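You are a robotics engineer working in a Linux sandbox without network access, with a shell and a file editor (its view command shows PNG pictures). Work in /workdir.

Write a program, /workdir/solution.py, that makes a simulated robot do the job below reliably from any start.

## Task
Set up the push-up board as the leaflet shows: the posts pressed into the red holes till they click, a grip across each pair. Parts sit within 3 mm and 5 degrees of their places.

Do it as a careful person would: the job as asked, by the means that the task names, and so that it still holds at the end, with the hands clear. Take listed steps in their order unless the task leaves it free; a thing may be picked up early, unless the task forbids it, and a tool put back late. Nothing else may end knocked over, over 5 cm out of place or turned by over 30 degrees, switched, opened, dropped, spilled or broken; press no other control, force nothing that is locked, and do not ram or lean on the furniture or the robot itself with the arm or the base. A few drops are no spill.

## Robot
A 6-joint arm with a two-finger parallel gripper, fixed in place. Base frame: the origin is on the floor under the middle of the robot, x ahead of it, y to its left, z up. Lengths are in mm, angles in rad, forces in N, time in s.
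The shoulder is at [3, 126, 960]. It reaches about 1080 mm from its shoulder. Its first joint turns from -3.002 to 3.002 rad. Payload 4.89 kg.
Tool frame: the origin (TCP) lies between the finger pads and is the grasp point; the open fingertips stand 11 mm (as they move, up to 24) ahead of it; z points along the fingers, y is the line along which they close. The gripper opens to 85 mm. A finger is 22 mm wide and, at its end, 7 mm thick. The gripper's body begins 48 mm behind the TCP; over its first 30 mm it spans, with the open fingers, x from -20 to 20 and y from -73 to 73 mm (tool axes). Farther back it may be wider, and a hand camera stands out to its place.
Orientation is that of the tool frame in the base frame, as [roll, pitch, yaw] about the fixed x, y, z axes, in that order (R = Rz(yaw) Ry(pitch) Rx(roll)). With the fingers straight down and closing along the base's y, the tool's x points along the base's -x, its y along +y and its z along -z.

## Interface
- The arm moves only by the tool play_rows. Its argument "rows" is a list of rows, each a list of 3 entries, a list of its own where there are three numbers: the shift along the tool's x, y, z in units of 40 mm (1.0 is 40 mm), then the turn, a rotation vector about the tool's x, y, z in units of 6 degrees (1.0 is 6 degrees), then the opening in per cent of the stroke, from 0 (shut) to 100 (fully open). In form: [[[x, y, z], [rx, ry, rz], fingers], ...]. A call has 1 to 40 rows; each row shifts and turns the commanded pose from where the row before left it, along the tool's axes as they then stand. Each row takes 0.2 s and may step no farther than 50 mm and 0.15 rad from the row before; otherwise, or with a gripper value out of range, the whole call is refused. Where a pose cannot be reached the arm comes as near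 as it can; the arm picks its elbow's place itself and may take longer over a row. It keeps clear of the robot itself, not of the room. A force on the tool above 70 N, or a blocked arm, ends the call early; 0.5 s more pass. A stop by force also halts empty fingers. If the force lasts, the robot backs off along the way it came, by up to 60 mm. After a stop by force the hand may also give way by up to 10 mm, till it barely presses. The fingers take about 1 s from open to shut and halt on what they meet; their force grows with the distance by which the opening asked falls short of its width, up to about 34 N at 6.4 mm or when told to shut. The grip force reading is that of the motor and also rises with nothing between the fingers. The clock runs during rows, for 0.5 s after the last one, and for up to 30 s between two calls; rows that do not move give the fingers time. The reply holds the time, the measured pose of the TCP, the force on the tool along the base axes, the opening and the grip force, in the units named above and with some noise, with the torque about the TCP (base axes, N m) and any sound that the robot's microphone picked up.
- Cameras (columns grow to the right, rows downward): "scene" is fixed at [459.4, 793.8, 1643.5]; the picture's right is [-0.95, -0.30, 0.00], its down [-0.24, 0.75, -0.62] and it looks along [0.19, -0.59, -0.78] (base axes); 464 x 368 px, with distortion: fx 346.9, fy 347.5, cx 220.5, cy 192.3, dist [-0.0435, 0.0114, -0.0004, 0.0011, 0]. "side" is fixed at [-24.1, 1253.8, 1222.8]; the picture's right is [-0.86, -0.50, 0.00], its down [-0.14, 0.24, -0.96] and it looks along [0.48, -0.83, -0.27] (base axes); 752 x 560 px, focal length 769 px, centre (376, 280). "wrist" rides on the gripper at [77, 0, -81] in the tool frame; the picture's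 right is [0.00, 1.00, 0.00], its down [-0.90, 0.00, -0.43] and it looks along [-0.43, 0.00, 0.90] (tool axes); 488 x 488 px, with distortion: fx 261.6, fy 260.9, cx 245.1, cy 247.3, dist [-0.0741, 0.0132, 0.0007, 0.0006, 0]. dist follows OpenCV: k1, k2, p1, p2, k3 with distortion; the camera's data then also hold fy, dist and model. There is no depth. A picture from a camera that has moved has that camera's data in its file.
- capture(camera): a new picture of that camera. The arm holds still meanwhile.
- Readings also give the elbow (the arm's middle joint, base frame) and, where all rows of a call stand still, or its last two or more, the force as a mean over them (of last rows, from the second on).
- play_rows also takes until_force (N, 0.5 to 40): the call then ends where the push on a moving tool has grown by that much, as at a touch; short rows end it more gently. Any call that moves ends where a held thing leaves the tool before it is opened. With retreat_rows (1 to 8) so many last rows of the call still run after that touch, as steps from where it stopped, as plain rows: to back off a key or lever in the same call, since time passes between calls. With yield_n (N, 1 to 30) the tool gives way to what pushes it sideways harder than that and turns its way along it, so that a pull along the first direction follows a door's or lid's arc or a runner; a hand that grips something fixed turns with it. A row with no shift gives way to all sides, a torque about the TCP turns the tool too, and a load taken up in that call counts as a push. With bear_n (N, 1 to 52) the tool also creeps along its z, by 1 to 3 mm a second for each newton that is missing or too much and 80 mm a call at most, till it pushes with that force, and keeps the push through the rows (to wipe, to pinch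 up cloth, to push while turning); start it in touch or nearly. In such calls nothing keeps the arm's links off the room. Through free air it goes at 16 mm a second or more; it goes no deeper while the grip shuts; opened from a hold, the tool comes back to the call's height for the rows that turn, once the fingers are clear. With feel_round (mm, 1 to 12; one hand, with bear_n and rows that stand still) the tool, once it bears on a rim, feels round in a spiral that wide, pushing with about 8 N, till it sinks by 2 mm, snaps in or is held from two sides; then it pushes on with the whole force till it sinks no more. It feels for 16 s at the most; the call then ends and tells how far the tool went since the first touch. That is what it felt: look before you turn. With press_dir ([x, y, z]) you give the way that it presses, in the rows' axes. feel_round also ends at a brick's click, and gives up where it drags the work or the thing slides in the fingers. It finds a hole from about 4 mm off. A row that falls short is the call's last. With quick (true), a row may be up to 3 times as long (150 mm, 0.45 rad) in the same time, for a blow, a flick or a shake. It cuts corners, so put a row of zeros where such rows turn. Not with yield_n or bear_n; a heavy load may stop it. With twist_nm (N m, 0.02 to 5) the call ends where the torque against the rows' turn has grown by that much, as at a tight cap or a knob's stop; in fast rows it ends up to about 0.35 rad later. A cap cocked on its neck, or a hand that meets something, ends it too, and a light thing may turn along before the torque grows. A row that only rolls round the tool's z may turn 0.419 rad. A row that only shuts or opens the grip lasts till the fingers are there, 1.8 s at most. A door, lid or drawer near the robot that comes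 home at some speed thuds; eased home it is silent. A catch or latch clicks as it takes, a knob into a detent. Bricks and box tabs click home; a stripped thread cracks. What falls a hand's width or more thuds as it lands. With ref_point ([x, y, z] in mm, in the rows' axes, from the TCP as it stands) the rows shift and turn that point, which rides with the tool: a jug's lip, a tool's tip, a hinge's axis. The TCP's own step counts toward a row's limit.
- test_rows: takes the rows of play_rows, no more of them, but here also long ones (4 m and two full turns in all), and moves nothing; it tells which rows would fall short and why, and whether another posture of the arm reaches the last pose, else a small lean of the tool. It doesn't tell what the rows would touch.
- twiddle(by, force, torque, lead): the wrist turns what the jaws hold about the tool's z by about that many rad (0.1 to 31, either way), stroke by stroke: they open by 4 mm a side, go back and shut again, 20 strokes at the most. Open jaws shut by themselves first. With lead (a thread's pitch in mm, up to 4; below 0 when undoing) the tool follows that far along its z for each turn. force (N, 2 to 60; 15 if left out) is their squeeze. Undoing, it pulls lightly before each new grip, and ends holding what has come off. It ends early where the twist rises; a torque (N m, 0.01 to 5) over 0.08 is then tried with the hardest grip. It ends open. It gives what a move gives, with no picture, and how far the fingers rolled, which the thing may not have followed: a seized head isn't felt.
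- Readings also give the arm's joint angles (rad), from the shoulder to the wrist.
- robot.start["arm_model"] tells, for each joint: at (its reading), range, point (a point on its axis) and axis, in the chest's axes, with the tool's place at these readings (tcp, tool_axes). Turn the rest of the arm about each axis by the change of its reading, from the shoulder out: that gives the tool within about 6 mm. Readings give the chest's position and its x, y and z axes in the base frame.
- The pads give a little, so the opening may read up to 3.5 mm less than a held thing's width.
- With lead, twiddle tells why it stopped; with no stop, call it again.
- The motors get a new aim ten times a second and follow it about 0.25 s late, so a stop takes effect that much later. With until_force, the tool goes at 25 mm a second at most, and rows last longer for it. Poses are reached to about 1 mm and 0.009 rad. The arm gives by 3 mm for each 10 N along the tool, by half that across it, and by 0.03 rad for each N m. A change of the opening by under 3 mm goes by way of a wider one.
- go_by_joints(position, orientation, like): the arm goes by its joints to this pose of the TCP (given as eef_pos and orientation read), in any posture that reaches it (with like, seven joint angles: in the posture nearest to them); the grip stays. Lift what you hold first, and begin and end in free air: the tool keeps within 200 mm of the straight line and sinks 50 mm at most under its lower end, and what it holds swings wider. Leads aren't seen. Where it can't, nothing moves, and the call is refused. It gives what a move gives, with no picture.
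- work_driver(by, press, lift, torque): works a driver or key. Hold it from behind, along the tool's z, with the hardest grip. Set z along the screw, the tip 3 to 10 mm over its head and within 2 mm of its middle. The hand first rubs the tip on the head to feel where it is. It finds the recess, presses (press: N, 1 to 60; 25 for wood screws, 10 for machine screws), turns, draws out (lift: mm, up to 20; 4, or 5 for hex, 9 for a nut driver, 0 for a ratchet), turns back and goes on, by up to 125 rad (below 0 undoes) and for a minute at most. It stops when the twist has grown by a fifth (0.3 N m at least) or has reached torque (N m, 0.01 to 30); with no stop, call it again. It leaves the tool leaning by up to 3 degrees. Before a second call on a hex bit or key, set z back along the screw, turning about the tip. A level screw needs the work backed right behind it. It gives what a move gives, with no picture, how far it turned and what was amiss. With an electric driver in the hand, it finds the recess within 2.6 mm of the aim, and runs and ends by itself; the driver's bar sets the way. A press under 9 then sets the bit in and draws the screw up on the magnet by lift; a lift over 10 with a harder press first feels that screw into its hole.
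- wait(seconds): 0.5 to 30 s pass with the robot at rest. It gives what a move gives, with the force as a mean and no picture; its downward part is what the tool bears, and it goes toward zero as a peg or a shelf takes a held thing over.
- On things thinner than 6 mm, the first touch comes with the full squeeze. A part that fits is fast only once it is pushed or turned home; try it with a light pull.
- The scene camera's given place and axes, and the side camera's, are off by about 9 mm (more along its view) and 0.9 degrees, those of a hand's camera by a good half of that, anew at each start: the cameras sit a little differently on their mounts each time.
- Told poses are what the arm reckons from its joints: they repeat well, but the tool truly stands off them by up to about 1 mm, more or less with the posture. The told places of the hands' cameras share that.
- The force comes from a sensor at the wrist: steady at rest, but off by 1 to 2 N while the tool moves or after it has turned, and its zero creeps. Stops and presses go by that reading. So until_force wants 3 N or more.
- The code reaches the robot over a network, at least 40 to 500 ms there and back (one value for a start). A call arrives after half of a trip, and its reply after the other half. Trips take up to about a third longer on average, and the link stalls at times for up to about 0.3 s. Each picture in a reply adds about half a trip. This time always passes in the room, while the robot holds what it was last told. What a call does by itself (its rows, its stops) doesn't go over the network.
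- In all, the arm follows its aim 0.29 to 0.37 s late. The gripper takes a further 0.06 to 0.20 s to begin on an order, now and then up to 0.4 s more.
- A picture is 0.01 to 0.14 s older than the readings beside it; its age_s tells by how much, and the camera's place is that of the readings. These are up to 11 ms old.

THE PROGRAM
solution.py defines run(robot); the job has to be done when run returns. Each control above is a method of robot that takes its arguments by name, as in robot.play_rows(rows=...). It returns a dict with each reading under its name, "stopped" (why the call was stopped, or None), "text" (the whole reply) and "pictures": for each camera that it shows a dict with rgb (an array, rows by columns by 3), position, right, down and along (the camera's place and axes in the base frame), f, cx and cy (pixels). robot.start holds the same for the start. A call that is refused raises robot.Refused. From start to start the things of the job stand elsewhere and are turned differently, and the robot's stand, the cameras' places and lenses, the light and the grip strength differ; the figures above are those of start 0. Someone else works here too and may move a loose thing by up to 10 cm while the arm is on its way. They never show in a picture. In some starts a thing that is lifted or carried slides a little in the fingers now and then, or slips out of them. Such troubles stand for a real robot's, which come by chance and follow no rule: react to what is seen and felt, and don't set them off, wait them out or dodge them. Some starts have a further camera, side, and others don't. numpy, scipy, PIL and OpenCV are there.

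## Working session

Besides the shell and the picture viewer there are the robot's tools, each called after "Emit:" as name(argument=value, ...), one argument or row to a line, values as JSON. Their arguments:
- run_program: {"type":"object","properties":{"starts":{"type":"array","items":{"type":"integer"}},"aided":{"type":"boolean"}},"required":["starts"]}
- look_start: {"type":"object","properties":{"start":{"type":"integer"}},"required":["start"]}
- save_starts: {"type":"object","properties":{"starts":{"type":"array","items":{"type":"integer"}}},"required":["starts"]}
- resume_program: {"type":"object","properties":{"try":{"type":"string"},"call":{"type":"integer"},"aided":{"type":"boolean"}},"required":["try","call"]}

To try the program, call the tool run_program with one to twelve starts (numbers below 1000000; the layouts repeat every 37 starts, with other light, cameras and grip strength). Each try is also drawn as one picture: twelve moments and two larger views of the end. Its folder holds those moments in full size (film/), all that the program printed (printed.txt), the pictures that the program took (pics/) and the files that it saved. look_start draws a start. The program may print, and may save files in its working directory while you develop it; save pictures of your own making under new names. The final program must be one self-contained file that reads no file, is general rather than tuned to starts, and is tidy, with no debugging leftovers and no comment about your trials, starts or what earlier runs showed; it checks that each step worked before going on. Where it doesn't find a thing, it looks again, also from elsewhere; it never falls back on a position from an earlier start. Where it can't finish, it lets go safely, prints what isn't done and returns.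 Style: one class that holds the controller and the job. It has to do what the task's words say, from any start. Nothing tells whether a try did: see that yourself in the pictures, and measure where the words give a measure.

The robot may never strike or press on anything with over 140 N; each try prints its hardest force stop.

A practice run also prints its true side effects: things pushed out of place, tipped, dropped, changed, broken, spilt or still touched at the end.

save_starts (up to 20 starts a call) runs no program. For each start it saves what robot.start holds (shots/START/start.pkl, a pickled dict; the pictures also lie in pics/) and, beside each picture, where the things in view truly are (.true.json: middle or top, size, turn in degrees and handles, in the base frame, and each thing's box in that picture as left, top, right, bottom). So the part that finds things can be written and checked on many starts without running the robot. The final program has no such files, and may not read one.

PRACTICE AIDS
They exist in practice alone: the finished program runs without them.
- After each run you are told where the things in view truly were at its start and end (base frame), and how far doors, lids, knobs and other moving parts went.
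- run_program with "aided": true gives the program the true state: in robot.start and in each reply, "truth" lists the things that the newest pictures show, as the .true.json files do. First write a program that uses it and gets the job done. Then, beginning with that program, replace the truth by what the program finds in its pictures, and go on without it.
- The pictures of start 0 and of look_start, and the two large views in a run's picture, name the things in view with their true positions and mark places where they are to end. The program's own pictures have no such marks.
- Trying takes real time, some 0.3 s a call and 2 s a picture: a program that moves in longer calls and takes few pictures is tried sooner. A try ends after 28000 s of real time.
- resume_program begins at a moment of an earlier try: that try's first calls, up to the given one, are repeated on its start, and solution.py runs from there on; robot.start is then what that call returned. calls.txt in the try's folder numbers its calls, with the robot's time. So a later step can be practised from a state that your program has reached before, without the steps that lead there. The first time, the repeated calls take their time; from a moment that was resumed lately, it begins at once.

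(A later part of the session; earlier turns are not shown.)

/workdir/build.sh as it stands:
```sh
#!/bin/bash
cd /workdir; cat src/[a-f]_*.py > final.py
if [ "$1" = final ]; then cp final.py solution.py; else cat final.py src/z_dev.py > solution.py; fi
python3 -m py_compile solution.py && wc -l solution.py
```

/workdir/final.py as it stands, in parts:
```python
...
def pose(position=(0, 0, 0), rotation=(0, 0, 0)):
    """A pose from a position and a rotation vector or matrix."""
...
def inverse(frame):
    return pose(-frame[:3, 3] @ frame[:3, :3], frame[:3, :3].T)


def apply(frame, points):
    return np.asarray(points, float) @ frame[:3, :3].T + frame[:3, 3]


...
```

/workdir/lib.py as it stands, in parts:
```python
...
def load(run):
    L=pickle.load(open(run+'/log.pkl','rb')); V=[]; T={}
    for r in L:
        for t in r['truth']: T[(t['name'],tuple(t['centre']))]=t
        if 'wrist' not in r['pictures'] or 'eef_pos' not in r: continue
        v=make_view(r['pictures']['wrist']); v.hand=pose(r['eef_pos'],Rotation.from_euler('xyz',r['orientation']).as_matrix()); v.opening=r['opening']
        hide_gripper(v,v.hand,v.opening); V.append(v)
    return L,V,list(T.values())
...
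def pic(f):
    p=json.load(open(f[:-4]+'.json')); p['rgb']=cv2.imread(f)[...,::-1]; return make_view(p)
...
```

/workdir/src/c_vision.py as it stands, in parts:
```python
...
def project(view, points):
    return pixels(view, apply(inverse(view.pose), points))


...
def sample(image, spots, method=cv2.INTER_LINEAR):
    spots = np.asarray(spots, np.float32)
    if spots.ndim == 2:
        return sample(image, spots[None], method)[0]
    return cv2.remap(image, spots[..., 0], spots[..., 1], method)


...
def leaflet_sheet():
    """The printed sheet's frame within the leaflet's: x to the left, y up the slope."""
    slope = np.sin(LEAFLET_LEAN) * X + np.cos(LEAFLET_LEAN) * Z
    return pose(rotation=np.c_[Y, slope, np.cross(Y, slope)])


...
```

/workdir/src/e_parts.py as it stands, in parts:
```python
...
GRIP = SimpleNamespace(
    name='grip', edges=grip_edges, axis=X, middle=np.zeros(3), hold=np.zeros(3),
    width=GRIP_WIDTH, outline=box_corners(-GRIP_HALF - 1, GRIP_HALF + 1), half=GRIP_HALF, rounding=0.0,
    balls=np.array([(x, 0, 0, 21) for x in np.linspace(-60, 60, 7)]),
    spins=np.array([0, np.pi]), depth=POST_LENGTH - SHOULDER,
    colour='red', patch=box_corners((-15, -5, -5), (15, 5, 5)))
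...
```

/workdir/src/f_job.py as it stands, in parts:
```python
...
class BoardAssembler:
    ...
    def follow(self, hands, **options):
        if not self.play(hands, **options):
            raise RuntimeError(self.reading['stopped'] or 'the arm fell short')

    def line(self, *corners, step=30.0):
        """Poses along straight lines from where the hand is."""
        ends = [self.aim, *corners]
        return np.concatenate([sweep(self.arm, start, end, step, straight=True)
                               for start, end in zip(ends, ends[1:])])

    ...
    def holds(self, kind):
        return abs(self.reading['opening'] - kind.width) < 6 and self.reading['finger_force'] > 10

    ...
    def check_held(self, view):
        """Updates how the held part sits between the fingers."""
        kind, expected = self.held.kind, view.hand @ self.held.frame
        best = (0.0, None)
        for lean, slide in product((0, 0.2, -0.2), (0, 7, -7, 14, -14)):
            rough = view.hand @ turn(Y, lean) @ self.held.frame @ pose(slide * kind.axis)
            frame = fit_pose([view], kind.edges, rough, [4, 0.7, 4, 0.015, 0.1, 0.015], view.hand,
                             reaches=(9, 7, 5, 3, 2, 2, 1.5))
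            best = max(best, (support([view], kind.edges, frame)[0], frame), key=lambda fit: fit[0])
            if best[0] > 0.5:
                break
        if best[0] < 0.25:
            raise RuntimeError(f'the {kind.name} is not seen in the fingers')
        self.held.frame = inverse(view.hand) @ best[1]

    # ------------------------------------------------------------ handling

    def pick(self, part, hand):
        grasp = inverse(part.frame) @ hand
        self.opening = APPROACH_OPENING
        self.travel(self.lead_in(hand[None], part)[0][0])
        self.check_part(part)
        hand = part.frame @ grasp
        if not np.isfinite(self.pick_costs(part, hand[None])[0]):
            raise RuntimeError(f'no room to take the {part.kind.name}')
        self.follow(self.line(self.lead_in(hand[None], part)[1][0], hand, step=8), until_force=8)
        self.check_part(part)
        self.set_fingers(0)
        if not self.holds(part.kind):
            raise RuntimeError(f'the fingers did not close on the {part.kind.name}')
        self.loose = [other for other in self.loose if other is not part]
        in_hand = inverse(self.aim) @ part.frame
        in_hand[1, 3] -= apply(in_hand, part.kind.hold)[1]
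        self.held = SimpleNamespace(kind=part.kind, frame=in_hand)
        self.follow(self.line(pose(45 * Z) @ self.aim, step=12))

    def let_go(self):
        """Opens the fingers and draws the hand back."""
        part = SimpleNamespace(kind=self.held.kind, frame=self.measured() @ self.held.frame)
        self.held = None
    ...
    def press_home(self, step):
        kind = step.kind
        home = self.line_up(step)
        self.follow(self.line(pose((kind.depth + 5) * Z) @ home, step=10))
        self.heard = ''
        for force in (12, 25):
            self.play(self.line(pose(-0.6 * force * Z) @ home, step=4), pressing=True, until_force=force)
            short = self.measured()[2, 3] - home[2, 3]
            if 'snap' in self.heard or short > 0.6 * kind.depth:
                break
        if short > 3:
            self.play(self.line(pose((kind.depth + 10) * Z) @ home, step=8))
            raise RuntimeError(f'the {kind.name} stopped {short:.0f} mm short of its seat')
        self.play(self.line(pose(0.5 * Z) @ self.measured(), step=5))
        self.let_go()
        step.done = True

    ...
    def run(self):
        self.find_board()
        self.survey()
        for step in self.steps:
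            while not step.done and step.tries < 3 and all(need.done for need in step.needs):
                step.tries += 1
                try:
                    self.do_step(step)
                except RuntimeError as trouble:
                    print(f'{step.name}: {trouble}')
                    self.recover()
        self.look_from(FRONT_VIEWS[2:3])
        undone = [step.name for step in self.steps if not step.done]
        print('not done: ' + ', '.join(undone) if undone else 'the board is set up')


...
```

```bash
cd /workdir && cat > t12.py <<'E'
from lib import *
import sys
R=pickle.load(open('runs/007_start6/rec.pkl','rb'))
fs=sorted(glob.glob('runs/007_start6/pics/*_wrist.png'))[1:]
print(len(R),len(fs))
# rectified leaflet from survey views
out=[]
for i in (1,2,3,4):
    v=pic(fs[i]); v.pose=R[-1]['pose']@inverse(R[-1]['hand'])  ; v.pose=R[i]['hand']@inverse(R[-1]['hand'])@R[-1]['pose']
    L=R[-1]['leaflet']@leaflet_sheet()
    g=np.dstack([*np.meshgrid(np.linspace(215,-215,860),np.linspace(310,-5,630)),np.zeros((630,860))])
    im=sample(v.rgb,project(v,apply(L,g)),cv2.INTER_CUBIC); out.append(im[...,::-1])
cv2.imwrite('v/a.png',np.vstack([np.hstack(out[:2]),np.hstack(out[2:])]))
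E
python3 t12.py; cat runs/007_start6/calls.txt | head -30 | cut -c1-150; ls runs/004*/pics | head -40
```

```text
34 34
1 1.3 s play_rows
2 4.8 s play_rows
3 5.0 s capture
4 7.4 s play_rows
5 7.6 s capture
6 10.8 s play_rows
7 11.0 s capture
8 13.1 s play_rows
9 13.2 s capture
10 16.7 s play_rows
11 16.8 s capture
12 19.5 s play_rows
13 19.7 s capture
14 29.8 s play_rows
15 30.0 s capture
16 33.4 s play_rows
17 33.5 s capture
18 35.2 s play_rows
19 36.7 s play_rows
20 38.7 s play_rows
21 38.8 s capture
22 40.4 s play_rows
23 43.0 s play_rows
24 44.0 s play_rows
25 45.5 s play_rows
26 47.2 s play_rows
27 51.2 s play_rows
28 51.4 s capture
29 54.8 s play_rows
30 55.0 s capture
000_scene.json
000_scene.png
000_side.json
000_side.png
000_wrist.json
000_wrist.png
002_wrist.json
002_wrist.png
007_wrist.json
007_wrist.png
011_wrist.json
011_wrist.png
013_wrist.json
013_wrist.png
015_wrist.json
015_wrist.png
018_wrist.json
018_wrist.png
022_wrist.json
022_wrist.png
024_wrist.json
024_wrist.png
027_wrist.json
027_wrist.png
029_wrist.json
029_wrist.png
033_wrist.json
033_wrist.png
037_wrist.json
037_wrist.png
039_wrist.json
039_wrist.png
```

View /workdir/v/a.png

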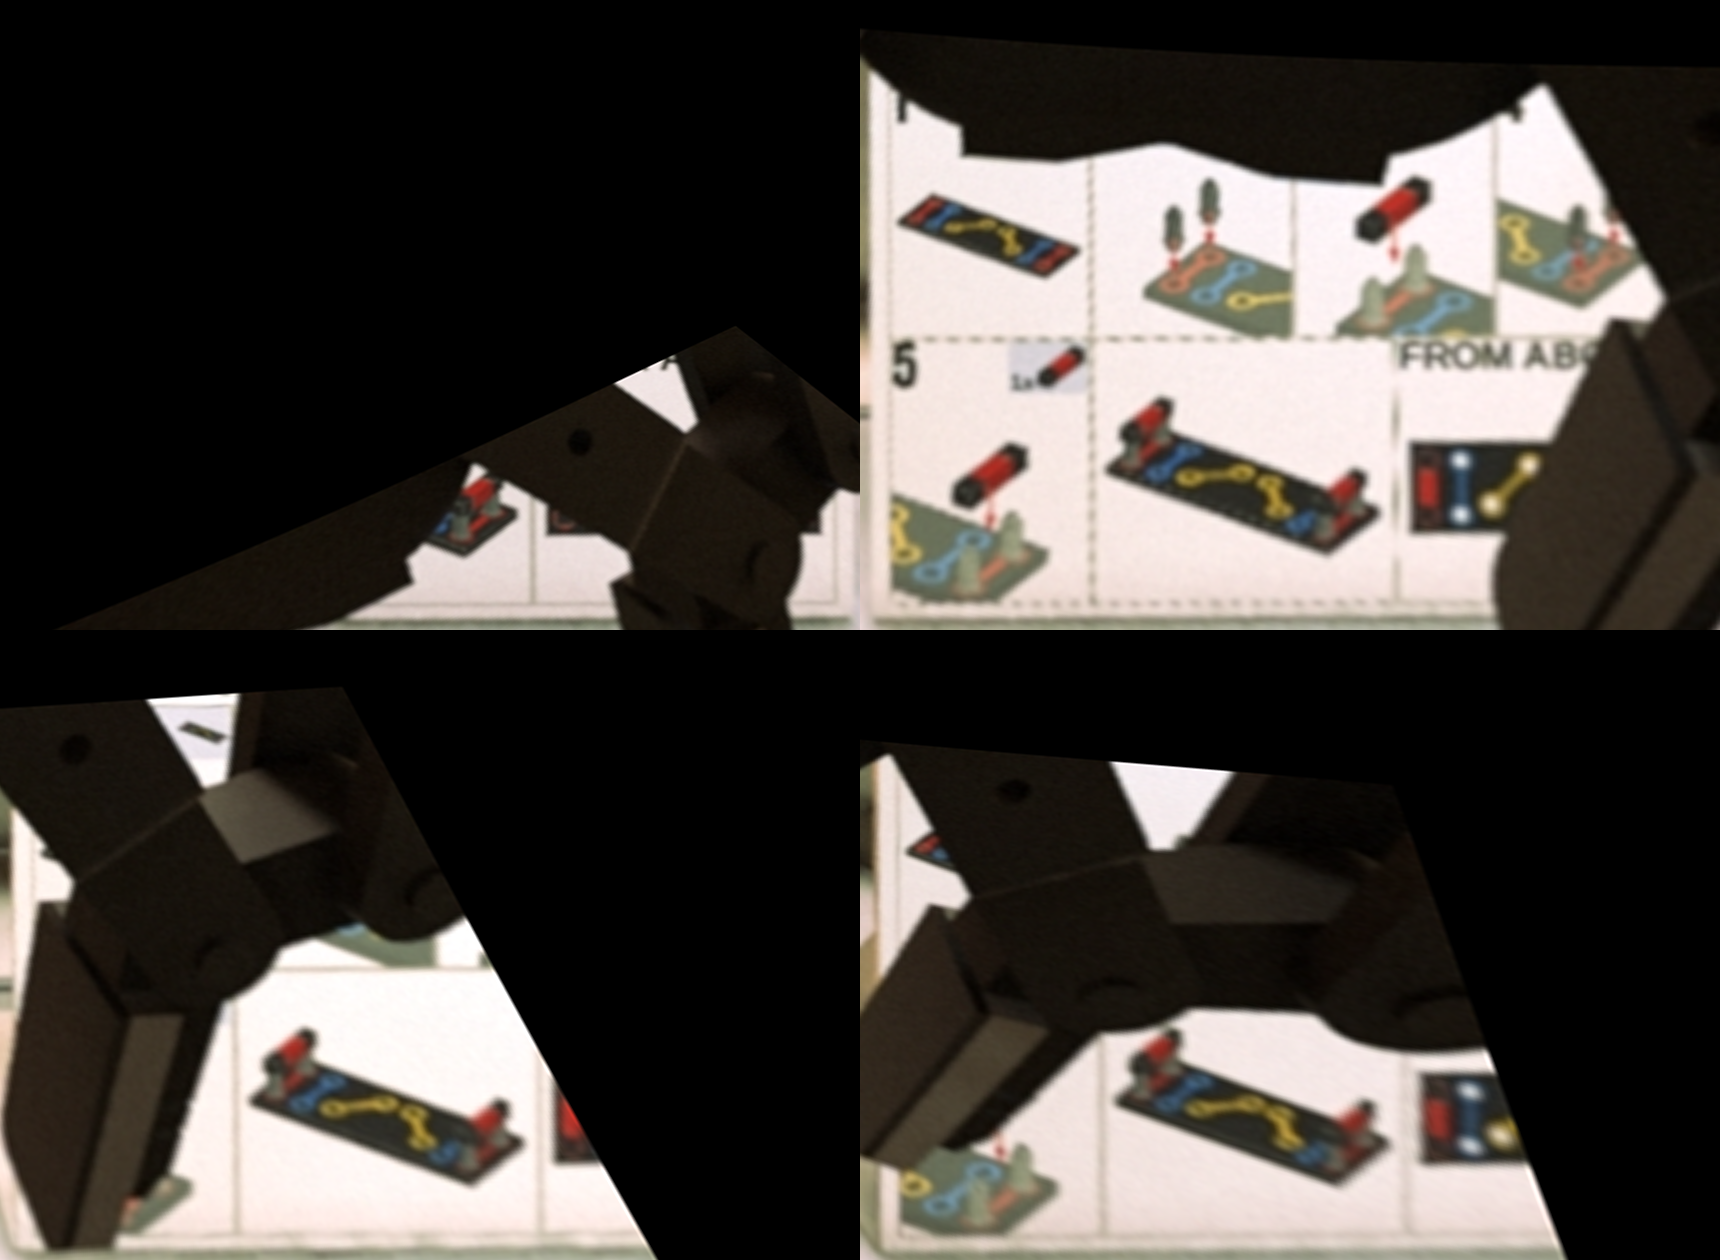

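```bash
cd /workdir && cat > solution.py <<'E'
def run(robot):
    def go(dz,n=1,**k):
        r=robot.play_rows(rows=[[[0,0,dz/40/n],[0,0,0],0]]*n+([] if 'until_force' in k else [[[0,0,0],[0,0,0],0]]*3),**k)
        print(dz,k,r['eef_pos'],r['ft_force'],r.get('mean force'),r['opening'],[l[:100] for l in r['text'].split('\n') if l.startswith(('heard','stopped'))])
    go(0)
    for i in range(4): go(-1.5)
    go(6)
    if robot.start['opening']<35:
        for i in range(5): go(4)
        go(-20)
        for i in range(4): go(-1.5)
        go(6)
E
```

```text
(no output)
```

Emit:
resume_program(
  try="007_start6",
  call=52,
)

```text
start 6: the program ran to its end; ended at 121 s after 17 calls; force stops 0; side effects: push grip is still touched; picture: runs/008_start6/film.png
truly, at the start (base frame, mm): handle grip middle [481.0, -183.0, 757.0], turned 139.0 degrees; handle grip middle [737.0, -194.0, 757.0], turned -78.0 degrees; handle post middle [442.0, 208.0, 784.0], turned 52.0 degrees; handle post middle [418.0, 524.0, 784.0], turned -102.0 degrees; handle post middle [432.0, 431.0, 784.0], turned -61.0 degrees; handle post middle [730.0, 449.0, 784.0], turned -141.0 degrees; push-up board middle [580.0, 200.0, 752.0], turned -90.0 degrees
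truly, at the end (base frame, mm): handle grip middle [578.0, 443.0, 843.0], turned -180.0 degrees; handle grip middle [737.0, -194.0, 757.0], turned -78.0 degrees; handle post middle [523.0, 443.0, 790.0], turned 65.0 degrees; handle post middle [633.0, 443.0, 790.0], turned -117.0 degrees; handle post middle [432.0, 431.0, 784.0], turned -61.0 degrees; handle post middle [730.0, 449.0, 784.0], turned -141.0 degrees; push-up board middle [579.0, 200.0, 752.0], turned -90.0 degrees; leaflet middle [844.0, 136.0, 873.0], turned -93.0 degrees
truly, parts that move: light switch rocker turns from -7 (shut) to 7 (open) degrees: 7 at the start, 7 to 7 on the way, 7 at the end
0 {} [577.3, 442.3, 845.6] [0.1, -0.7, -0.8] [-0.03, -0.6, -0.52] 34.0 []
-1.5 {} [577.1, 442.3, 846.1] [2.9, 0.8, -2.0] [2.81, 0.93, -2.03] 34.0 []
-1.5 {} [577.2, 442.4, 847.9] [0.4, 0.0, -1.9] [0.6, 0.03, -1.7] 34.0 []
-1.5 {} [577.3, 442.4, 849.5] [0.6, 0.1, -2.2] [0.63, 0.06, -2.16] 34.0 []
-1.5 {} [577.3, 442.5, 851.4] [0.6, -0.3, -2.0] [0.54, -0.15, -2.13] 34.0 []
6 {} [577.2, 442.3, 845.7] [0.8, 0.3, 0.5] [1.25, 0.44, -0.02] 34.0 []
4 {} [577.2, 442.4, 845.6] [-0.8, -0.5, 8.4] [-0.76, -0.37, 8.31] 34.0 []
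4 {} [577.3, 442.4, 845.6] [-2.6, -1.3, 16.8] [-2.62, -1.37, 16.77] 34.0 []
4 {} [577.3, 442.5, 845.6] [-4.4, -2.3, 25.4] [-4.44, -2.38, 25.34] 34.0 []
4 {} [577.4, 442.7, 844.6] [-3.4, -2.4, 31.0] [-3.59, -2.43, 30.94] 34.0 []
4 {} [577.8, 442.8, 839.2] [-3.0, -2.2, 28.8] [-2.54, -1.88, 28.64] 34.0 []
-20 {} [577.3, 442.3, 844.6] [3.0, -0.4, -1.9] [3.05, -0.21, -1.96] 34.0 []
-1.5 {} [577.4, 442.3, 845.9] [3.2, 0.4, -2.9] [3.22, 0.59, -2.94] 34.0 []
-1.5 {} [577.1, 442.2, 847.0] [3.3, 0.8, -2.9] [3.22, 0.82, -2.87] 34.0 []
-1.5 {} [577.3, 442.4, 849.6] [3.8, 1.6, -3.0] [3.54, 1.45, -3.1] 34.0 []
-1.5 {} [577.2, 442.4, 851.1] [0.7, 0.0, -2.1] [1.11, 0.41, -2.2] 34.0 []
6 {} [577.3, 442.5, 845.5] [0.6, 0.0, -0.7] [0.69, 0.06, -0.96] 34.0 []
```

Emit:
resume_program(
  try="007_start6",
  call=23,
)

```text
start 6: the program ran to its end; ended at 52 s after 6 calls; force stops 0; side effects: push post is still touched; picture: runs/009_start6/film.png
truly, at the start (base frame, mm): handle grip middle [481.0, -183.0, 757.0], turned 139.0 degrees; handle grip middle [737.0, -194.0, 757.0], turned -78.0 degrees; handle post middle [442.0, 208.0, 784.0], turned 52.0 degrees; handle post middle [418.0, 524.0, 784.0], turned -102.0 degrees; handle post middle [432.0, 431.0, 784.0], turned -61.0 degrees; handle post middle [730.0, 449.0, 784.0], turned -141.0 degrees; push-up board middle [580.0, 200.0, 752.0], turned -90.0 degrees
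truly, at the end (base frame, mm): handle grip middle [481.0, -183.0, 757.0], turned 139.0 degrees; handle grip middle [737.0, -194.0, 757.0], turned -78.0 degrees; handle post middle [442.0, 208.0, 784.0], turned 52.0 degrees; handle post middle [634.0, 443.0, 790.0], turned -117.0 degrees; handle post middle [432.0, 431.0, 784.0], turned -61.0 degrees; handle post middle [730.0, 449.0, 784.0], turned -141.0 degrees; push-up board middle [580.0, 200.0, 752.0], turned -90.0 degrees; leaflet middle [844.0, 136.0, 873.0], turned -93.0 degrees
truly, parts that move: light switch rocker turns from -7 (shut) to 7 (open) degrees: 7 at the start, 7 to 7 on the way, 7 at the end
0 {} [633.8, 443.1, 805.8] [0.2, 0.2, 0.2] [0.07, 0.16, 0.41] 35.4 []
-1.5 {} [633.8, 443.1, 805.8] [0.1, 0.0, -2.6] [0.21, 0.17, -2.34] 35.4 []
-1.5 {} [633.8, 443.1, 806.4] [-0.1, -0.7, -7.1] [0.1, -0.08, -6.84] 35.4 []
-1.5 {} [634.0, 442.9, 808.0] [-0.5, -1.3, -7.9] [-0.48, -1.26, -7.76] 35.4 []
-1.5 {} [634.0, 442.9, 809.2] [-0.6, -1.6, -8.2] [-0.67, -1.35, -8.1] 35.4 []
6 {} [633.9, 443.1, 805.9] [-0.4, -0.4, 0.0] [-0.81, -0.5, -0.73] 35.4 []
```

```bash
cd /workdir && python3 - <<'E'
import re
s=open('src/f_job.py').read()
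s=s.replace("""        self.follow(self.line(pose(45 * Z) @ self.aim, step=12))

""","""        self.follow(self.line(pose(45 * Z) @ self.aim, step=12))
        if not self.holds(part.kind):
            raise RuntimeError(f'the {part.kind.name} slipped out of the fingers')

""")
s=s.replace("""            if 'snap' in self.heard or short > 0.6 * kind.depth:""","""            if kind is GRIP or 'snap' in self.heard or short > 0.6 * kind.depth:""")
s=s.replace("""        self.held.frame = inverse(view.hand) @ best[1]
""","""        self.held.frame = inverse(view.hand) @ best[1]
        self.held.alike = best[0]
""")
s=s.replace("step.tries < 3","step.tries < 4")
open('src/f_job.py','w').write(s)
E
./build.sh
cat > summ.py <<'E'
import sys,glob,re
for d in sorted(sum([glob.glob(f'runs/{a}*') for a in sys.argv[1:]],[])):
    try: L=open(d+'/dev.txt').read().split('\n')
    except Exception: continue
    print('==',d,sum('done True' in l for l in L),'done;',sum('snap' in l for l in L),'snaps; held',' '.join(re.findall(r'\] (\d\.\d\d) \[',' '.join(l for l in L if l.startswith('check_held')))),'; part min',min([float(re.findall(r'\[ *(\d\.?\d*) ',l.split('ax')[1].split(']',1)[1])[0]) for l in L if l.startswith('check_part')]+[9]))
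    prev=''; last=''
    for i,l in enumerate(L):
        if l.startswith('  #'): last=l
        if l.startswith('!!') and l.split(':',1)[1]!=prev: print('   ',last[:150].strip(),'\n     ',l[:130]); prev=l.split(':',1)[1]
        elif l.startswith('  #'):
            prev=''
            if re.search('thud|reach|blocked|above|knock',l): print('   ',l[:200])
        elif l.startswith(('Traceback','  File','ValueError','TypeError')): print('   ',l[:150])
E
```

```text
1250 solution.py
```

Emit:
run_program(
  starts=[0,1,2,3,4,5,7,8,9,10,12,13],
  aided=true,
)

```text
start 0: the program ran to its end; ended at 404 s after 197 calls; force stops 0; side effects: push post on the floor; picture: runs/010_start0/film.png
truly, at the start (base frame, mm): handle grip middle [620.0, -316.0, 757.0], turned -89.0 degrees; handle grip middle [881.0, -284.0, 757.0], turned 135.0 degrees; handle post middle [568.0, 554.0, 784.0], turned -153.0 degrees; handle post middle [685.0, 538.0, 789.0], turned -90.0 degrees; handle post middle [587.0, 330.0, 784.0], turned -13.0 degrees; handle post middle [593.0, 475.0, 784.0], turned -76.0 degrees; push-up board middle [730.0, 200.0, 752.0], turned -90.0 degrees
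truly, at the end (base frame, mm): handle grip middle [620.0, -316.0, 757.0], turned -89.0 degrees; handle grip middle [730.0, 443.0, 836.0], turned -180.0 degrees; handle post middle [480.0, 478.0, 18.0], turned 117.0 degrees; handle post middle [785.0, 443.0, 790.0], turned -105.0 degrees; handle post middle [675.0, 443.0, 790.0], turned 2.0 degrees; handle post middle [785.0, -43.0, 790.0], turned -119.0 degrees; push-up board middle [730.0, 200.0, 752.0], turned -90.0 degrees; leaflet middle [993.0, 221.0, 873.0], turned -94.0 degrees
truly, parts that move: light switch rocker turns from -7 (shut) to 7 (open) degrees: 7 at the start, 7 to 7 on the way, 7 at the end
left grip: the grip is no longer where it was
left grip: the grip slipped out of the fingers
far right post: stopped in row 8: the held thing left the tool; the commanded pose is now the measured one
near right post: the post is no longer where it was
near right post: the post is no longer where it was
near right post: the post is no longer where it was
near right post: the post is no longer where it was
not done: near right post, right grip

start 1: the program ran to its end; ended at 284 s after 162 calls; force stops 0; side effects: none; picture: runs/010_start1/film.png
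truly, at the start (base frame, mm): handle grip middle [611.0, -130.0, 757.0], turned 24.0 degrees; handle grip middle [781.0, -83.0, 757.0], turned -2.0 degrees; handle post middle [490.0, 507.0, 784.0], turned -80.0 degrees; handle post middle [585.0, 588.0, 789.0], turned -90.0 degrees; handle post middle [920.0, 556.0, 784.0], turned 152.0 degrees; handle post middle [814.0, 456.0, 784.0], turned 51.0 degrees; push-up board middle [630.0, 250.0, 752.0], turned -90.0 degrees; leaflet middle [895.0, 192.0, 873.0], turned -95.0 degrees; light switch rocker middle [650.0, -386.0, 1143.0], turned to 7.0 degrees (shut -7.0, open 7.0)
truly, at the end (base frame, mm): handle grip middle [629.0, 493.0, 836.0], turned 0.0 degrees; handle grip middle [721.0, -60.0, 757.0], turned 3.0 degrees; handle post middle [574.0, 493.0, 790.0], turned -95.0 degrees; handle post middle [684.0, 493.0, 790.0], turned -105.0 degrees; handle post middle [574.0, 7.0, 790.0], turned 92.0 degrees; handle post middle [684.0, 7.0, 790.0], turned -39.0 degrees; push-up board middle [629.0, 250.0, 752.0], turned -90.0 degrees
truly, parts that move: light switch rocker turns from -7 (shut) to 7 (open) degrees: 7 at the start, 7 to 7 on the way, 7 at the end
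left grip: stopped in row 10: the held thing left the tool; the commanded pose is now the measured one
right grip: no grip can be taken
right grip: no grip can be taken
right grip: no grip can be taken
right grip: no grip can be taken
not done: right grip

start 2: the program ran to its end; ended at 180 s after 93 calls; force stops 0; side effects: none; picture: runs/010_start2/film.png
truly, at the start (base frame, mm): handle grip middle [882.0, -328.0, 757.0], turned -147.0 degrees; handle grip middle [716.0, -209.0, 757.0], turned -6.0 degrees; handle post middle [539.0, 222.0, 784.0], turned -176.0 degrees; handle post middle [681.0, 528.0, 784.0], turned 68.0 degrees; handle post middle [837.0, 446.0, 784.0], turned -137.0 degrees; handle post middle [549.0, 527.0, 784.0], turned -6.0 degrees
truly, at the end (base frame, mm): handle grip middle [680.0, -93.0, 836.0], turned -180.0 degrees; handle grip middle [680.0, 392.0, 836.0], turned 0.0 degrees; handle post middle [625.0, 393.0, 790.0], turned -161.0 degrees; handle post middle [735.0, 393.0, 790.0], turned 53.0 degrees; handle post middle [624.0, -93.0, 790.0], turned -167.0 degrees; handle post middle [734.0, -93.0, 790.0], turned -51.0 degrees; push-up board middle [680.0, 150.0, 752.0], turned -90.0 degrees; leaflet middle [942.0, 139.0, 873.0], turned -89.0 degrees
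truly, parts that move: light switch rocker turns from -7 (shut) to 7 (open) degrees: 7 at the start, 7 to 7 on the way, 7 at the end
the board is set up

start 3: the program ran to its end; ended at 185 s after 110 calls; force stops 0; side effects: push grip is still touched; picture: runs/010_start3/film.png
truly, at the start (base frame, mm): handle grip middle [489.0, -141.0, 757.0], turned 123.0 degrees; handle grip middle [642.0, -181.0, 757.0], turned 61.0 degrees; handle post middle [380.0, 620.0, 784.0], turned -118.0 degrees; handle post middle [376.0, 409.0, 784.0], turned 70.0 degrees; handle post middle [808.0, 435.0, 784.0], turned -177.0 degrees; handle post middle [551.0, 631.0, 784.0], turned -177.0 degrees; push-up board middle [530.0, 250.0, 752.0], turned -90.0 degrees; leaflet middle [796.0, 124.0, 873.0], turned -93.0 degrees
truly, at the end (base frame, mm): handle grip middle [529.0, 492.0, 836.0], turned 180.0 degrees; handle grip middle [423.0, 391.0, 988.0], turned 162.0 degrees; handle post middle [475.0, 493.0, 790.0], turned -118.0 degrees; handle post middle [474.0, 7.0, 790.0], turned 25.0 degrees; handle post middle [584.0, 7.0, 790.0], turned 153.0 degrees; handle post middle [585.0, 493.0, 790.0], turned 169.0 degrees; push-up board middle [530.0, 250.0, 752.0], turned -90.0 degrees
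truly, parts that move: light switch rocker turns from -7 (shut) to 7 (open) degrees: 7 at the start, 7 to 7 on the way, 7 at the end
right grip: the grip stopped 16 mm short of its seat
right grip: the grip stopped 16 mm short of its seat
right grip: the grip stopped 16 mm short of its seat
right grip: the grip stopped 17 mm short of its seat
not done: right grip

start 4: the program ran to its end; ended at 184 s after 93 calls; force stops 0; side effects: none; picture: runs/010_start4/film.png
truly, at the start (base frame, mm): handle grip middle [529.0, -298.0, 757.0], turned -104.0 degrees; handle grip middle [680.0, -364.0, 757.0], turned 121.0 degrees; handle post middle [474.0, 170.0, 784.0], turned 108.0 degrees; handle post middle [800.0, 407.0, 784.0], turned -159.0 degrees; handle post middle [468.0, 374.0, 784.0], turned -136.0 degrees; handle post middle [707.0, 474.0, 784.0], turned 138.0 degrees; push-up board middle [630.0, 100.0, 752.0], turned -90.0 degrees; leaflet middle [877.0, 112.0, 873.0], turned -90.0 degrees
truly, at the end (base frame, mm): handle grip middle [629.0, -143.0, 836.0], turned 0.0 degrees; handle grip middle [630.0, 343.0, 836.0], turned 180.0 degrees; handle post middle [684.0, -143.0, 790.0], turned 78.0 degrees; handle post middle [574.0, -143.0, 790.0], turned 171.0 degrees; handle post middle [684.0, 343.0, 790.0], turned -151.0 degrees; handle post middle [574.0, 343.0, 790.0], turned 123.0 degrees; push-up board middle [629.0, 100.0, 752.0], turned -90.0 degrees; leaflet middle [877.0, 112.0, 873.0], turned -90.0 degrees
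the board is set up

start 5: the program ran to its end; ended at 187 s after 96 calls; force stops 0; side effects: push grip is still touched; picture: runs/010_start5/film.png
truly, at the start (base frame, mm): handle grip middle [439.0, -170.0, 757.0], turned -97.0 degrees; handle grip middle [589.0, -240.0, 757.0], turned -43.0 degrees; handle post middle [733.0, 472.0, 784.0], turned -137.0 degrees; handle post middle [831.0, 515.0, 784.0], turned 93.0 degrees; handle post middle [425.0, 271.0, 784.0], turned -89.0 degrees; handle post middle [435.0, 369.0, 784.0], turned -51.0 degrees; push-up board middle [580.0, 200.0, 752.0], turned -90.0 degrees; leaflet middle [805.0, 201.0, 873.0], turned -94.0 degrees
truly, at the end (base frame, mm): handle grip middle [471.0, 339.0, 985.0], turned 163.0 degrees; handle grip middle [583.0, 455.0, 836.0], turned 4.0 degrees; handle post middle [667.0, -26.0, 790.0], turned -134.0 degrees; handle post middle [557.0, -33.0, 790.0], turned 52.0 degrees; handle post middle [528.0, 453.0, 790.0], turned -71.0 degrees; handle post middle [638.0, 459.0, 790.0], turned -47.0 degrees; push-up board middle [597.0, 213.0, 752.0], turned -87.0 degrees; leaflet middle [811.0, 204.0, 873.0], turned -93.0 degrees
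truly, parts that move: light switch rocker turns from -7 (shut) to 7 (open) degrees: 7 at the start, 7 to 7 on the way, 7 at the end
right grip: the board is no longer where it was
right grip: the board is no longer where it was
right grip: the board is no longer where it was
right grip: the board is no longer where it was
not done: right grip

start 7: the program ran to its end; ended at 164 s after 93 calls; force stops 0; side effects: none; picture: runs/010_start7/film.png
truly, at the start (base frame, mm): handle grip middle [565.0, -286.0, 757.0], turned 149.0 degrees; handle grip middle [724.0, -245.0, 757.0], turned -134.0 degrees; handle post middle [578.0, 534.0, 784.0], turned 112.0 degrees; handle post middle [532.0, 394.0, 784.0], turned -8.0 degrees; handle post middle [960.0, 358.0, 784.0], turned -59.0 degrees; handle post middle [734.0, 524.0, 784.0], turned -113.0 degrees; push-up board middle [680.0, 150.0, 752.0], turned -90.0 degrees; leaflet middle [930.0, 61.0, 873.0], turned -91.0 degrees
truly, at the end (base frame, mm): handle grip middle [679.0, -93.0, 836.0], turned 180.0 degrees; handle grip middle [680.0, 393.0, 836.0], turned 180.0 degrees; handle post middle [734.0, -93.0, 790.0], turned 66.0 degrees; handle post middle [625.0, 393.0, 790.0], turned -9.0 degrees; handle post middle [624.0, -93.0, 790.0], turned -75.0 degrees; handle post middle [735.0, 393.0, 790.0], turned -130.0 degrees; push-up board middle [680.0, 150.0, 752.0], turned -90.0 degrees
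truly, parts that move: light switch rocker turns from -7 (shut) to 7 (open) degrees: 7 at the start, 7 to 7 on the way, 7 at the end
the board is set up

start 8: the program ran to its end; ended at 286 s after 162 calls; force stops 0; side effects: none; picture: runs/010_start8/film.png
truly, at the start (base frame, mm): handle grip middle [547.0, -272.0, 757.0], turned 0.0 degrees; handle grip middle [604.0, -185.0, 757.0], turned -177.0 degrees; handle post middle [515.0, 488.0, 789.0], turned -90.0 degrees; handle post middle [837.0, 510.0, 784.0], turned -165.0 degrees; handle post middle [486.0, 372.0, 784.0], turned -127.0 degrees; handle post middle [453.0, 442.0, 784.0], turned 99.0 degrees; push-up board middle [630.0, 150.0, 752.0], turned -90.0 degrees; leaflet middle [901.0, 255.0, 873.0], turned -89.0 degrees
truly, at the end (base frame, mm): handle grip middle [547.0, -272.0, 757.0], turned 0.0 degrees; handle grip middle [629.0, 393.0, 836.0], turned -180.0 degrees; handle post middle [685.0, 393.0, 790.0], turned -106.0 degrees; handle post middle [837.0, 510.0, 784.0], turned -165.0 degrees; handle post middle [685.0, -93.0, 790.0], turned -172.0 degrees; handle post middle [575.0, 393.0, 790.0], turned 54.0 degrees; push-up board middle [630.0, 150.0, 752.0], turned -90.0 degrees; leaflet middle [901.0, 255.0, 873.0], turned -89.0 degrees
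truly, parts that move: light switch rocker turns from -7 (shut) to 7 (open) degrees: 7 at the start, 7 to 7 on the way, 7 at the end
left grip: the grip is no longer where it was
near right post: the post is no longer where it was
near right post: the post is no longer where it was
near right post: the post is no longer where it was
near right post: the post is no longer where it was
not done: near right post, right grip

start 9: the program ran to its end; ended at 287 s after 173 calls; force stops 0; side effects: none; picture: runs/010_start9/film.png
truly, at the start (base frame, mm): handle grip middle [615.0, -204.0, 757.0], turned 72.0 degrees; handle grip middle [825.0, -111.0, 757.0], turned -170.0 degrees; handle post middle [466.0, 541.0, 784.0], turned -127.0 degrees; handle post middle [478.0, 451.0, 784.0], turned 101.0 degrees; handle post middle [791.0, 477.0, 784.0], turned -23.0 degrees; handle post middle [654.0, 581.0, 784.0], turned 147.0 degrees
truly, at the end (base frame, mm): handle grip middle [629.0, 442.0, 836.0], turned 180.0 degrees; handle grip middle [825.0, -111.0, 757.0], turned -170.0 degrees; handle post middle [684.0, 443.0, 790.0], turned -143.0 degrees; handle post middle [574.0, 443.0, 790.0], turned 103.0 degrees; handle post middle [574.0, -43.0, 790.0], turned -98.0 degrees; handle post middle [684.0, -43.0, 790.0], turned 107.0 degrees; push-up board middle [629.0, 200.0, 752.0], turned -90.0 degrees; leaflet middle [895.0, 151.0, 873.0], turned -88.0 degrees
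truly, parts that move: light switch rocker turns from -7 (shut) to 7 (open) degrees: 7 at the start, 7 to 7 on the way, 7 at the end
near left post: the post slipped out of the fingers
right grip: no room to take the grip
right grip: the grip is no longer where it was
right grip: no grip can be taken
right grip: no room to take the grip
not done: right grip

start 10: the program ran to its end; ended at 211 s after 116 calls; force stops 0; side effects: push grip is still touched; picture: runs/010_start10/film.png
truly, at the start (base frame, mm): handle grip middle [529.0, -106.0, 757.0], turned 30.0 degrees; handle grip middle [731.0, -178.0, 757.0], turned 175.0 degrees; handle post middle [800.0, 607.0, 784.0], turned -163.0 degrees; handle post middle [471.0, 622.0, 784.0], turned -85.0 degrees; handle post middle [812.0, 442.0, 784.0], turned -61.0 degrees; handle post middle [477.0, 521.0, 784.0], turned 93.0 degrees
truly, at the end (base frame, mm): handle grip middle [630.0, 492.0, 836.0], turned 0.0 degrees; handle grip middle [517.0, 391.0, 983.0], turned 163.0 degrees; handle post middle [574.0, 7.0, 790.0], turned 153.0 degrees; handle post middle [685.0, 493.0, 790.0], turned -99.0 degrees; handle post middle [684.0, 7.0, 790.0], turned -91.0 degrees; handle post middle [575.0, 493.0, 790.0], turned 78.0 degrees; push-up board middle [629.0, 250.0, 752.0], turned -90.0 degrees
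truly, parts that move: light switch rocker turns from -7 (shut) to 7 (open) degrees: 7 at the start, 7 to 7 on the way, 7 at the end
right grip: no grip can be taken
right grip: the grip stopped 14 mm short of its seat
right grip: the grip stopped 14 mm short of its seat
right grip: the grip stopped 14 mm short of its seat
not done: right grip

start 12: the program ran to its end; ended at 169 s after 93 calls; force stops 0; side effects: none; picture: runs/010_start12/film.png
truly, at the start (base frame, mm): handle grip middle [538.0, -240.0, 757.0], turned 63.0 degrees; handle grip middle [688.0, -217.0, 757.0], turned -56.0 degrees; handle post middle [453.0, 558.0, 784.0], turned 1.0 degrees; handle post middle [487.0, 408.0, 784.0], turned -85.0 degrees; handle post middle [531.0, 582.0, 784.0], turned 115.0 degrees; handle post middle [852.0, 490.0, 784.0], turned 56.0 degrees; light switch rocker middle [650.0, -436.0, 1143.0], turned to 7.0 degrees (shut -7.0, open 7.0)
truly, at the end (base frame, mm): handle grip middle [631.0, -43.0, 836.0], turned -180.0 degrees; handle grip middle [631.0, 443.0, 836.0], turned 0.0 degrees; handle post middle [575.0, 443.0, 790.0], turned -15.0 degrees; handle post middle [685.0, 443.0, 790.0], turned -85.0 degrees; handle post middle [685.0, -43.0, 790.0], turned 59.0 degrees; handle post middle [575.0, -43.0, 790.0], turned 42.0 degrees; push-up board middle [630.0, 200.0, 752.0], turned -90.0 degrees; leaflet middle [879.0, 196.0, 873.0], turned -94.0 degrees
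truly, parts that move: light switch rocker turns from -7 (shut) to 7 (open) degrees: 7 at the start, 7 to 7 on the way, 7 at the end
the board is set up

start 13: the program ran to its end; ended at 186 s after 93 calls; force stops 0; side effects: none; picture: runs/010_start13/film.png
truly, at the start (base frame, mm): handle grip middle [572.0, -288.0, 757.0], turned 167.0 degrees; handle grip middle [800.0, -276.0, 757.0], turned 57.0 degrees; handle post middle [533.0, 369.0, 784.0], turned 94.0 degrees; handle post middle [623.0, 480.0, 784.0], turned -34.0 degrees; handle post middle [911.0, 375.0, 784.0], turned 60.0 degrees; handle post middle [533.0, 248.0, 784.0], turned 61.0 degrees
truly, at the end (base frame, mm): handle grip middle [680.0, 343.0, 836.0], turned 180.0 degrees; handle grip middle [679.0, -143.0, 836.0], turned 0.0 degrees; handle post middle [734.0, -143.0, 790.0], turned 34.0 degrees; handle post middle [735.0, 343.0, 790.0], turned -43.0 degrees; handle post middle [624.0, -143.0, 790.0], turned 60.0 degrees; handle post middle [625.0, 343.0, 790.0], turned 61.0 degrees; push-up board middle [679.0, 100.0, 752.0], turned -90.0 degrees; leaflet middle [931.0, 99.0, 873.0], turned -94.0 degrees
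truly, parts that move: light switch rocker turns from -7 (shut) to 7 (open) degrees: 7 at the start, 7 to 7 on the way, 7 at the end
the board is set up
```

```bash
cd /workdir && python3 summ.py 010 | cut -c1-190 | awk '!s[$0]++' | head -90
```

```text
== runs/010_start0 4 done; 3 snaps; held 0.49 0.45 0.69 0.71 0.53 ; part min 0.56
    #41 capture [('post', 675, 443, 790, 0)] 
      !! check_part: the grip is no longer where it was
    #62 t126.5 n4  [879.3, -282.0, 814.6] F[-0.3, -0.3, -0.1] w33.9 g0.2 
      !! pick: the grip slipped out of the fingers
      #99 t204.8 n22  [608.8, 441.5, 911.4] F[0.5, 0.3, 0.2] w0.0 g27.1 heard: thud, thud stopped in row 8: the held thing left the tool; the commanded pose is now the measured one
    #99 t204.8 n22  [608.8, 441.5, 911.4] F[0.5, 0.3, 0.2] w0.0 g27.1 heard: thud, thud stopped in row 8: the held thing left the tool; the commanded po 
      !! line_up: stopped in row 8: the held thing left the tool; the commanded pose is now the measured one
    #129 capture [('post', 785, -43, 790, 0)] 
      !! check_part: the post is no longer where it was
    #146 capture 
    #163 capture 
    #180 capture 
== runs/010_start1 5 done; 4 snaps; held 0.52 0.48 0.68 0.44 0.56 ; part min 0.54
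    #46 t81.5 n21  [705.6, 63.2, 884.2] F[0.4, -1.4, 0.4] w0.0 g25.7 stopped in row 10: the held thing left the tool; the commanded pose is now the meas 
      !! line_up: stopped in row 10: the held thing left the tool; the commanded pose is now the measured one
    #100 t183.8 n6  [549.3, 15.0, 868.4] F[-0.3, -0.3, -0.2] w56.9 g0.1 
      !! do_step: no grip can be taken
    #115 capture 
    #130 capture 
    #145 capture 
== runs/010_start10 5 done; 4 snaps; held 0.49 0.48 0.75 0.52 0.50 0.55 0.56 0.52 ; part min 0.54
    #78 t152.8 n5  [565.0, 9.5, 865.1] F[0.1, -0.1, -0.8] w55.9 g0.0 
    #104 t196.0 n2  [621.5, 7.0, 875.3] F[0.2, 0.0, -1.6] w33.8 g42.5 
      !! do_step: the grip stopped 14 mm short of its seat
    #109 t201.7 n2  [621.1, 7.1, 875.2] F[0.4, -0.1, -1.2] w33.8 g42.6 
    #114 t207.4 n2  [621.5, 7.2, 875.3] F[-0.3, -0.3, -1.7] w33.8 g43.0 
== runs/010_start12 6 done; 4 snaps; held 0.47 0.50 0.70 0.47 0.47 0.76 ; part min 0.47
== runs/010_start13 6 done; 4 snaps; held 0.56 0.55 0.66 0.52 0.58 0.66 ; part min 0.58
== runs/010_start2 6 done; 4 snaps; held 0.54 0.47 0.74 0.48 0.56 0.75 ; part min 0.58
== runs/010_start3 5 done; 4 snaps; held 0.56 0.53 0.75 0.52 0.59 0.59 0.60 0.60 0.60 0.59 0.57 ; part min 0.54
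    #91 t165.5 n2  [524.9, 6.4, 869.0] F[0.5, -0.4, -0.8] w34.0 g22.1 
      !! do_step: the grip stopped 16 mm short of its seat
    #96 t170.6 n1  [526.8, 6.9, 868.9] F[0.3, -0.3, -1.3] w34.0 g21.9 
    #101 t175.6 n1  [527.8, 6.0, 868.7] F[0.9, -0.6, -1.8] w34.0 g21.9 
    #108 t181.9 n1  [528.1, 6.4, 868.0] F[0.2, 0.3, -1.4] w34.0 g21.6 
      !! do_step: the grip stopped 17 mm short of its seat
== runs/010_start4 6 done; 4 snaps; held 0.50 0.52 0.76 0.55 0.53 0.76 ; part min 0.53
== runs/010_start5 5 done; 4 snaps; held 0.47 0.47 0.72 0.70 0.49 0.46 0.60 0.64 0.76 0.72 ; part min 0.54
    #88 capture [('grip', 581, -44, 873, 1), ('grip', 583, 455, 836, 0), ('post', 667, -26, 790, 0), ('post', 557, -33, 790, 0), ('post', 528, 453, 790, 
      !! check_board: the board is no longer where it was
    #90 capture [('grip', 580, -43, 872, 1)] 
    #92 capture [('grip', 580, -43, 874, 1)] 
    #94 capture [('grip', 579, -43, 873, 0)] 
== runs/010_start7 6 done; 4 snaps; held 0.59 0.60 0.67 0.57 0.59 0.72 ; part min 0.56
== runs/010_start8 4 done; 3 snaps; held 0.29 0.34 0.70 0.43 0.45 ; part min 0.49
    #43 capture [('grip', 529, -189, 757, 0)] 
    #90 capture 
    #109 capture 
    #128 capture 
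== runs/010_start9 5 done; 4 snaps; held 0.46 0.48 0.72 0.71 0.50 0.47 0.47 ; part min 0.49
    #32 t55.5 n4  [478.3, 450.7, 842.9] F[-0.1, -0.3, -0.8] w31.2 g0.6 
      !! pick: the post slipped out of the fingers
    #105 capture [('post', 574, -43, 790, 0)] 
      !! pick: no room to take the grip
    #124 capture 
    #139 capture 
    #156 capture 
```

```bash
cd /workdir && sed -n '/=== near right post/,$p' runs/010_start5/dev.txt | cut -c1-230 | head -16; echo; sed -n '/=== near right post/,$p' runs/010_start3/dev.txt | cut -c1-200 | head -32
```

```text
do_step [1.1s] === near right post done True
  #81 t165.0 n17  [439.3, -170.5, 861.6] F[0.4, -4.3, -0.2] w56.4 g0.1
  #82 capture [('post', 633, -43, 790, 0), ('post', 523, -43, 790, 0)]
check_part [0.1s] grip [ 439.4 -169.5  757.5] ax[ 0.12  0.99 -0.  ] 0.85 [  0.79 127.  ]
  #83 t170.2 n12 {'until_force': 8} [440.0, -169.2, 767.4] F[0.4, 0.0, 0.4] w56.4 g0.1
  #84 capture 
check_part [0.1s] grip [ 439.6 -169.2  758.2] ax[ 0.12  0.99 -0.01] 0.85 [  0.69 103.  ]
  #85 t172.7 n2  [440.0, -169.2, 767.7] F[-0.4, -0.2, 3.6] w34.0 g43.8
  #86 t174.4 n4  [439.7, -169.2, 812.5] F[-0.1, 0.0, -1.5] w34.0 g44.0
pick [0.2s] held grip [-0.   0.   9.5] ax[-1.   -0.    0.01] 0.00 pointing [ 0.  0. -1.]
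  #87 t177.6 n11  [581.6, -43.8, 884.0] F[-0.4, 3.9, -0.8] w34.0 g43.6
  #88 capture [('grip', 581, -44, 873, 1), ('grip', 583, 455, 836, 0), ('post', 667, -26, 790, 0), ('post', 557, -33, 790, 0), ('post', 528, 453, 790, 0), ('post', 638, 459, 790, 0), ('oard', 597, 213, 752, 0), ('flet', 811, 204, 
check_held [0.0s] grip [-0.5 -0.5  9.3] ax[-1.    0.   -0.02] 0.60 [ 0.6 86. ]
!! check_board: the board is no longer where it was
!! line_up: the board is no longer where it was
!! do_step: the board is no longer where it was

do_step [0.4s] === near right post done True
  #79 t146.0 n18  [642.2, -181.7, 860.7] F[5.3, -7.1, -1.7] w56.4 g0.0
  #80 capture [('post', 474, 7, 790, 0), ('post', 584, 7, 790, 0)]
check_part [0.1s] grip [ 643.  -180.8  756.5] ax[0.48 0.88 0.  ] 0.76 [  0.82 123.  ]
  #81 t150.9 n12 {'until_force': 8} [643.0, -181.5, 767.0] F[-0.4, 0.4, -0.1] w56.4 g0.1
  #82 capture 
check_part [0.1s] grip [ 643.4 -180.9  756.9] ax[0.48 0.88 0.01] 0.76 [  0.59 110.  ]
  #83 t153.0 n2  [643.1, -181.5, 767.2] F[0.0, 0.2, 0.2] w34.0 g21.8
  #84 t154.5 n4  [642.9, -181.2, 812.0] F[-0.2, -0.5, -1.9] w34.0 g22.1
pick [0.2s] held grip [ 0.7  0.  10.3] ax[ 1.    0.   -0.01] 0.00 pointing [ 0.  0. -1.]
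  #85 t160.0 n23  [532.5, 7.6, 883.4] F[-6.3, 7.1, 1.2] w34.0 g22.0
  #86 capture [('grip', 533, 8, 873, 0)]
check_held [0.1s] grip [-6.2  1.1  9.8] ax[ 1.   -0.    0.05] 0.59 [ 0.59 90.  ]
check_board [0.0s] d[-0.2  0.1  0.1] [  0.85 105.  ]
  #87 t161.4 n1  [525.6, 7.0, 883.5] F[-5.7, 7.8, 0.6] w34.0 g21.5
  #88 capture [('grip', 525, 7, 873, 3)]
check_held [0.0s] grip [-6.   1.4  8.5] ax[ 1.   -0.    0.04] 0.60 [ 0.6 88. ]
check_board [0.0s] d[0.1 0.1 0. ] [ 0.84 91.  ]
line_up [0.3s] home [525.5   6.5 845.7]
  #89 t162.9 n2  [525.2, 6.9, 865.2] F[-6.7, 7.9, 1.1] w34.0 g21.7
  #90 t164.3 n7 {'until_force': 12} [525.6, 6.8, 861.5] F[0.7, 0.0, 0.6] w34.0 g21.4 stopped in row 4: the force on the tool changed by as much as was asked; the commanded pose now lies on the row's l
  #91 t165.5 n2  [524.9, 6.4, 869.0] F[0.5, -0.4, -0.8] w34.0 g22.1
!! do_step: the grip stopped 16 mm short of its seat
  #92 t166.7 n2  [525.1, 6.5, 882.2] F[0.4, -0.2, -1.3] w34.0 g21.6
  #93 capture [('grip', 524, 7, 872, 0)]
check_held [0.0s] grip [-4.9  1.4  7.4] ax[ 1.   -0.    0.08] 0.60 [ 0.6 71. ]
check_board [0.0s] d[0.  0.1 0.1] [ 0.85 90.  ]
line_up [0.1s] home [526.7   6.6 844.8]
  #94 t168.2 n2  [526.6, 7.1, 863.8] F[0.7, -0.1, 0.9] w34.0 g21.6
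  #95 t169.6 n7 {'until_force': 12} [526.8, 6.7, 861.0] F[1.0, -0.2, 0.7] w34.0 g21.3 stopped in row 4: the force on the tool changed by as much as was asked; the commanded pose now lies on the row's 
  #96 t170.6 n1  [526.8, 6.9, 868.9] F[0.3, -0.3, -1.3] w34.0 g21.9
!! do_step: the grip stopped 16 mm short of its seat
```

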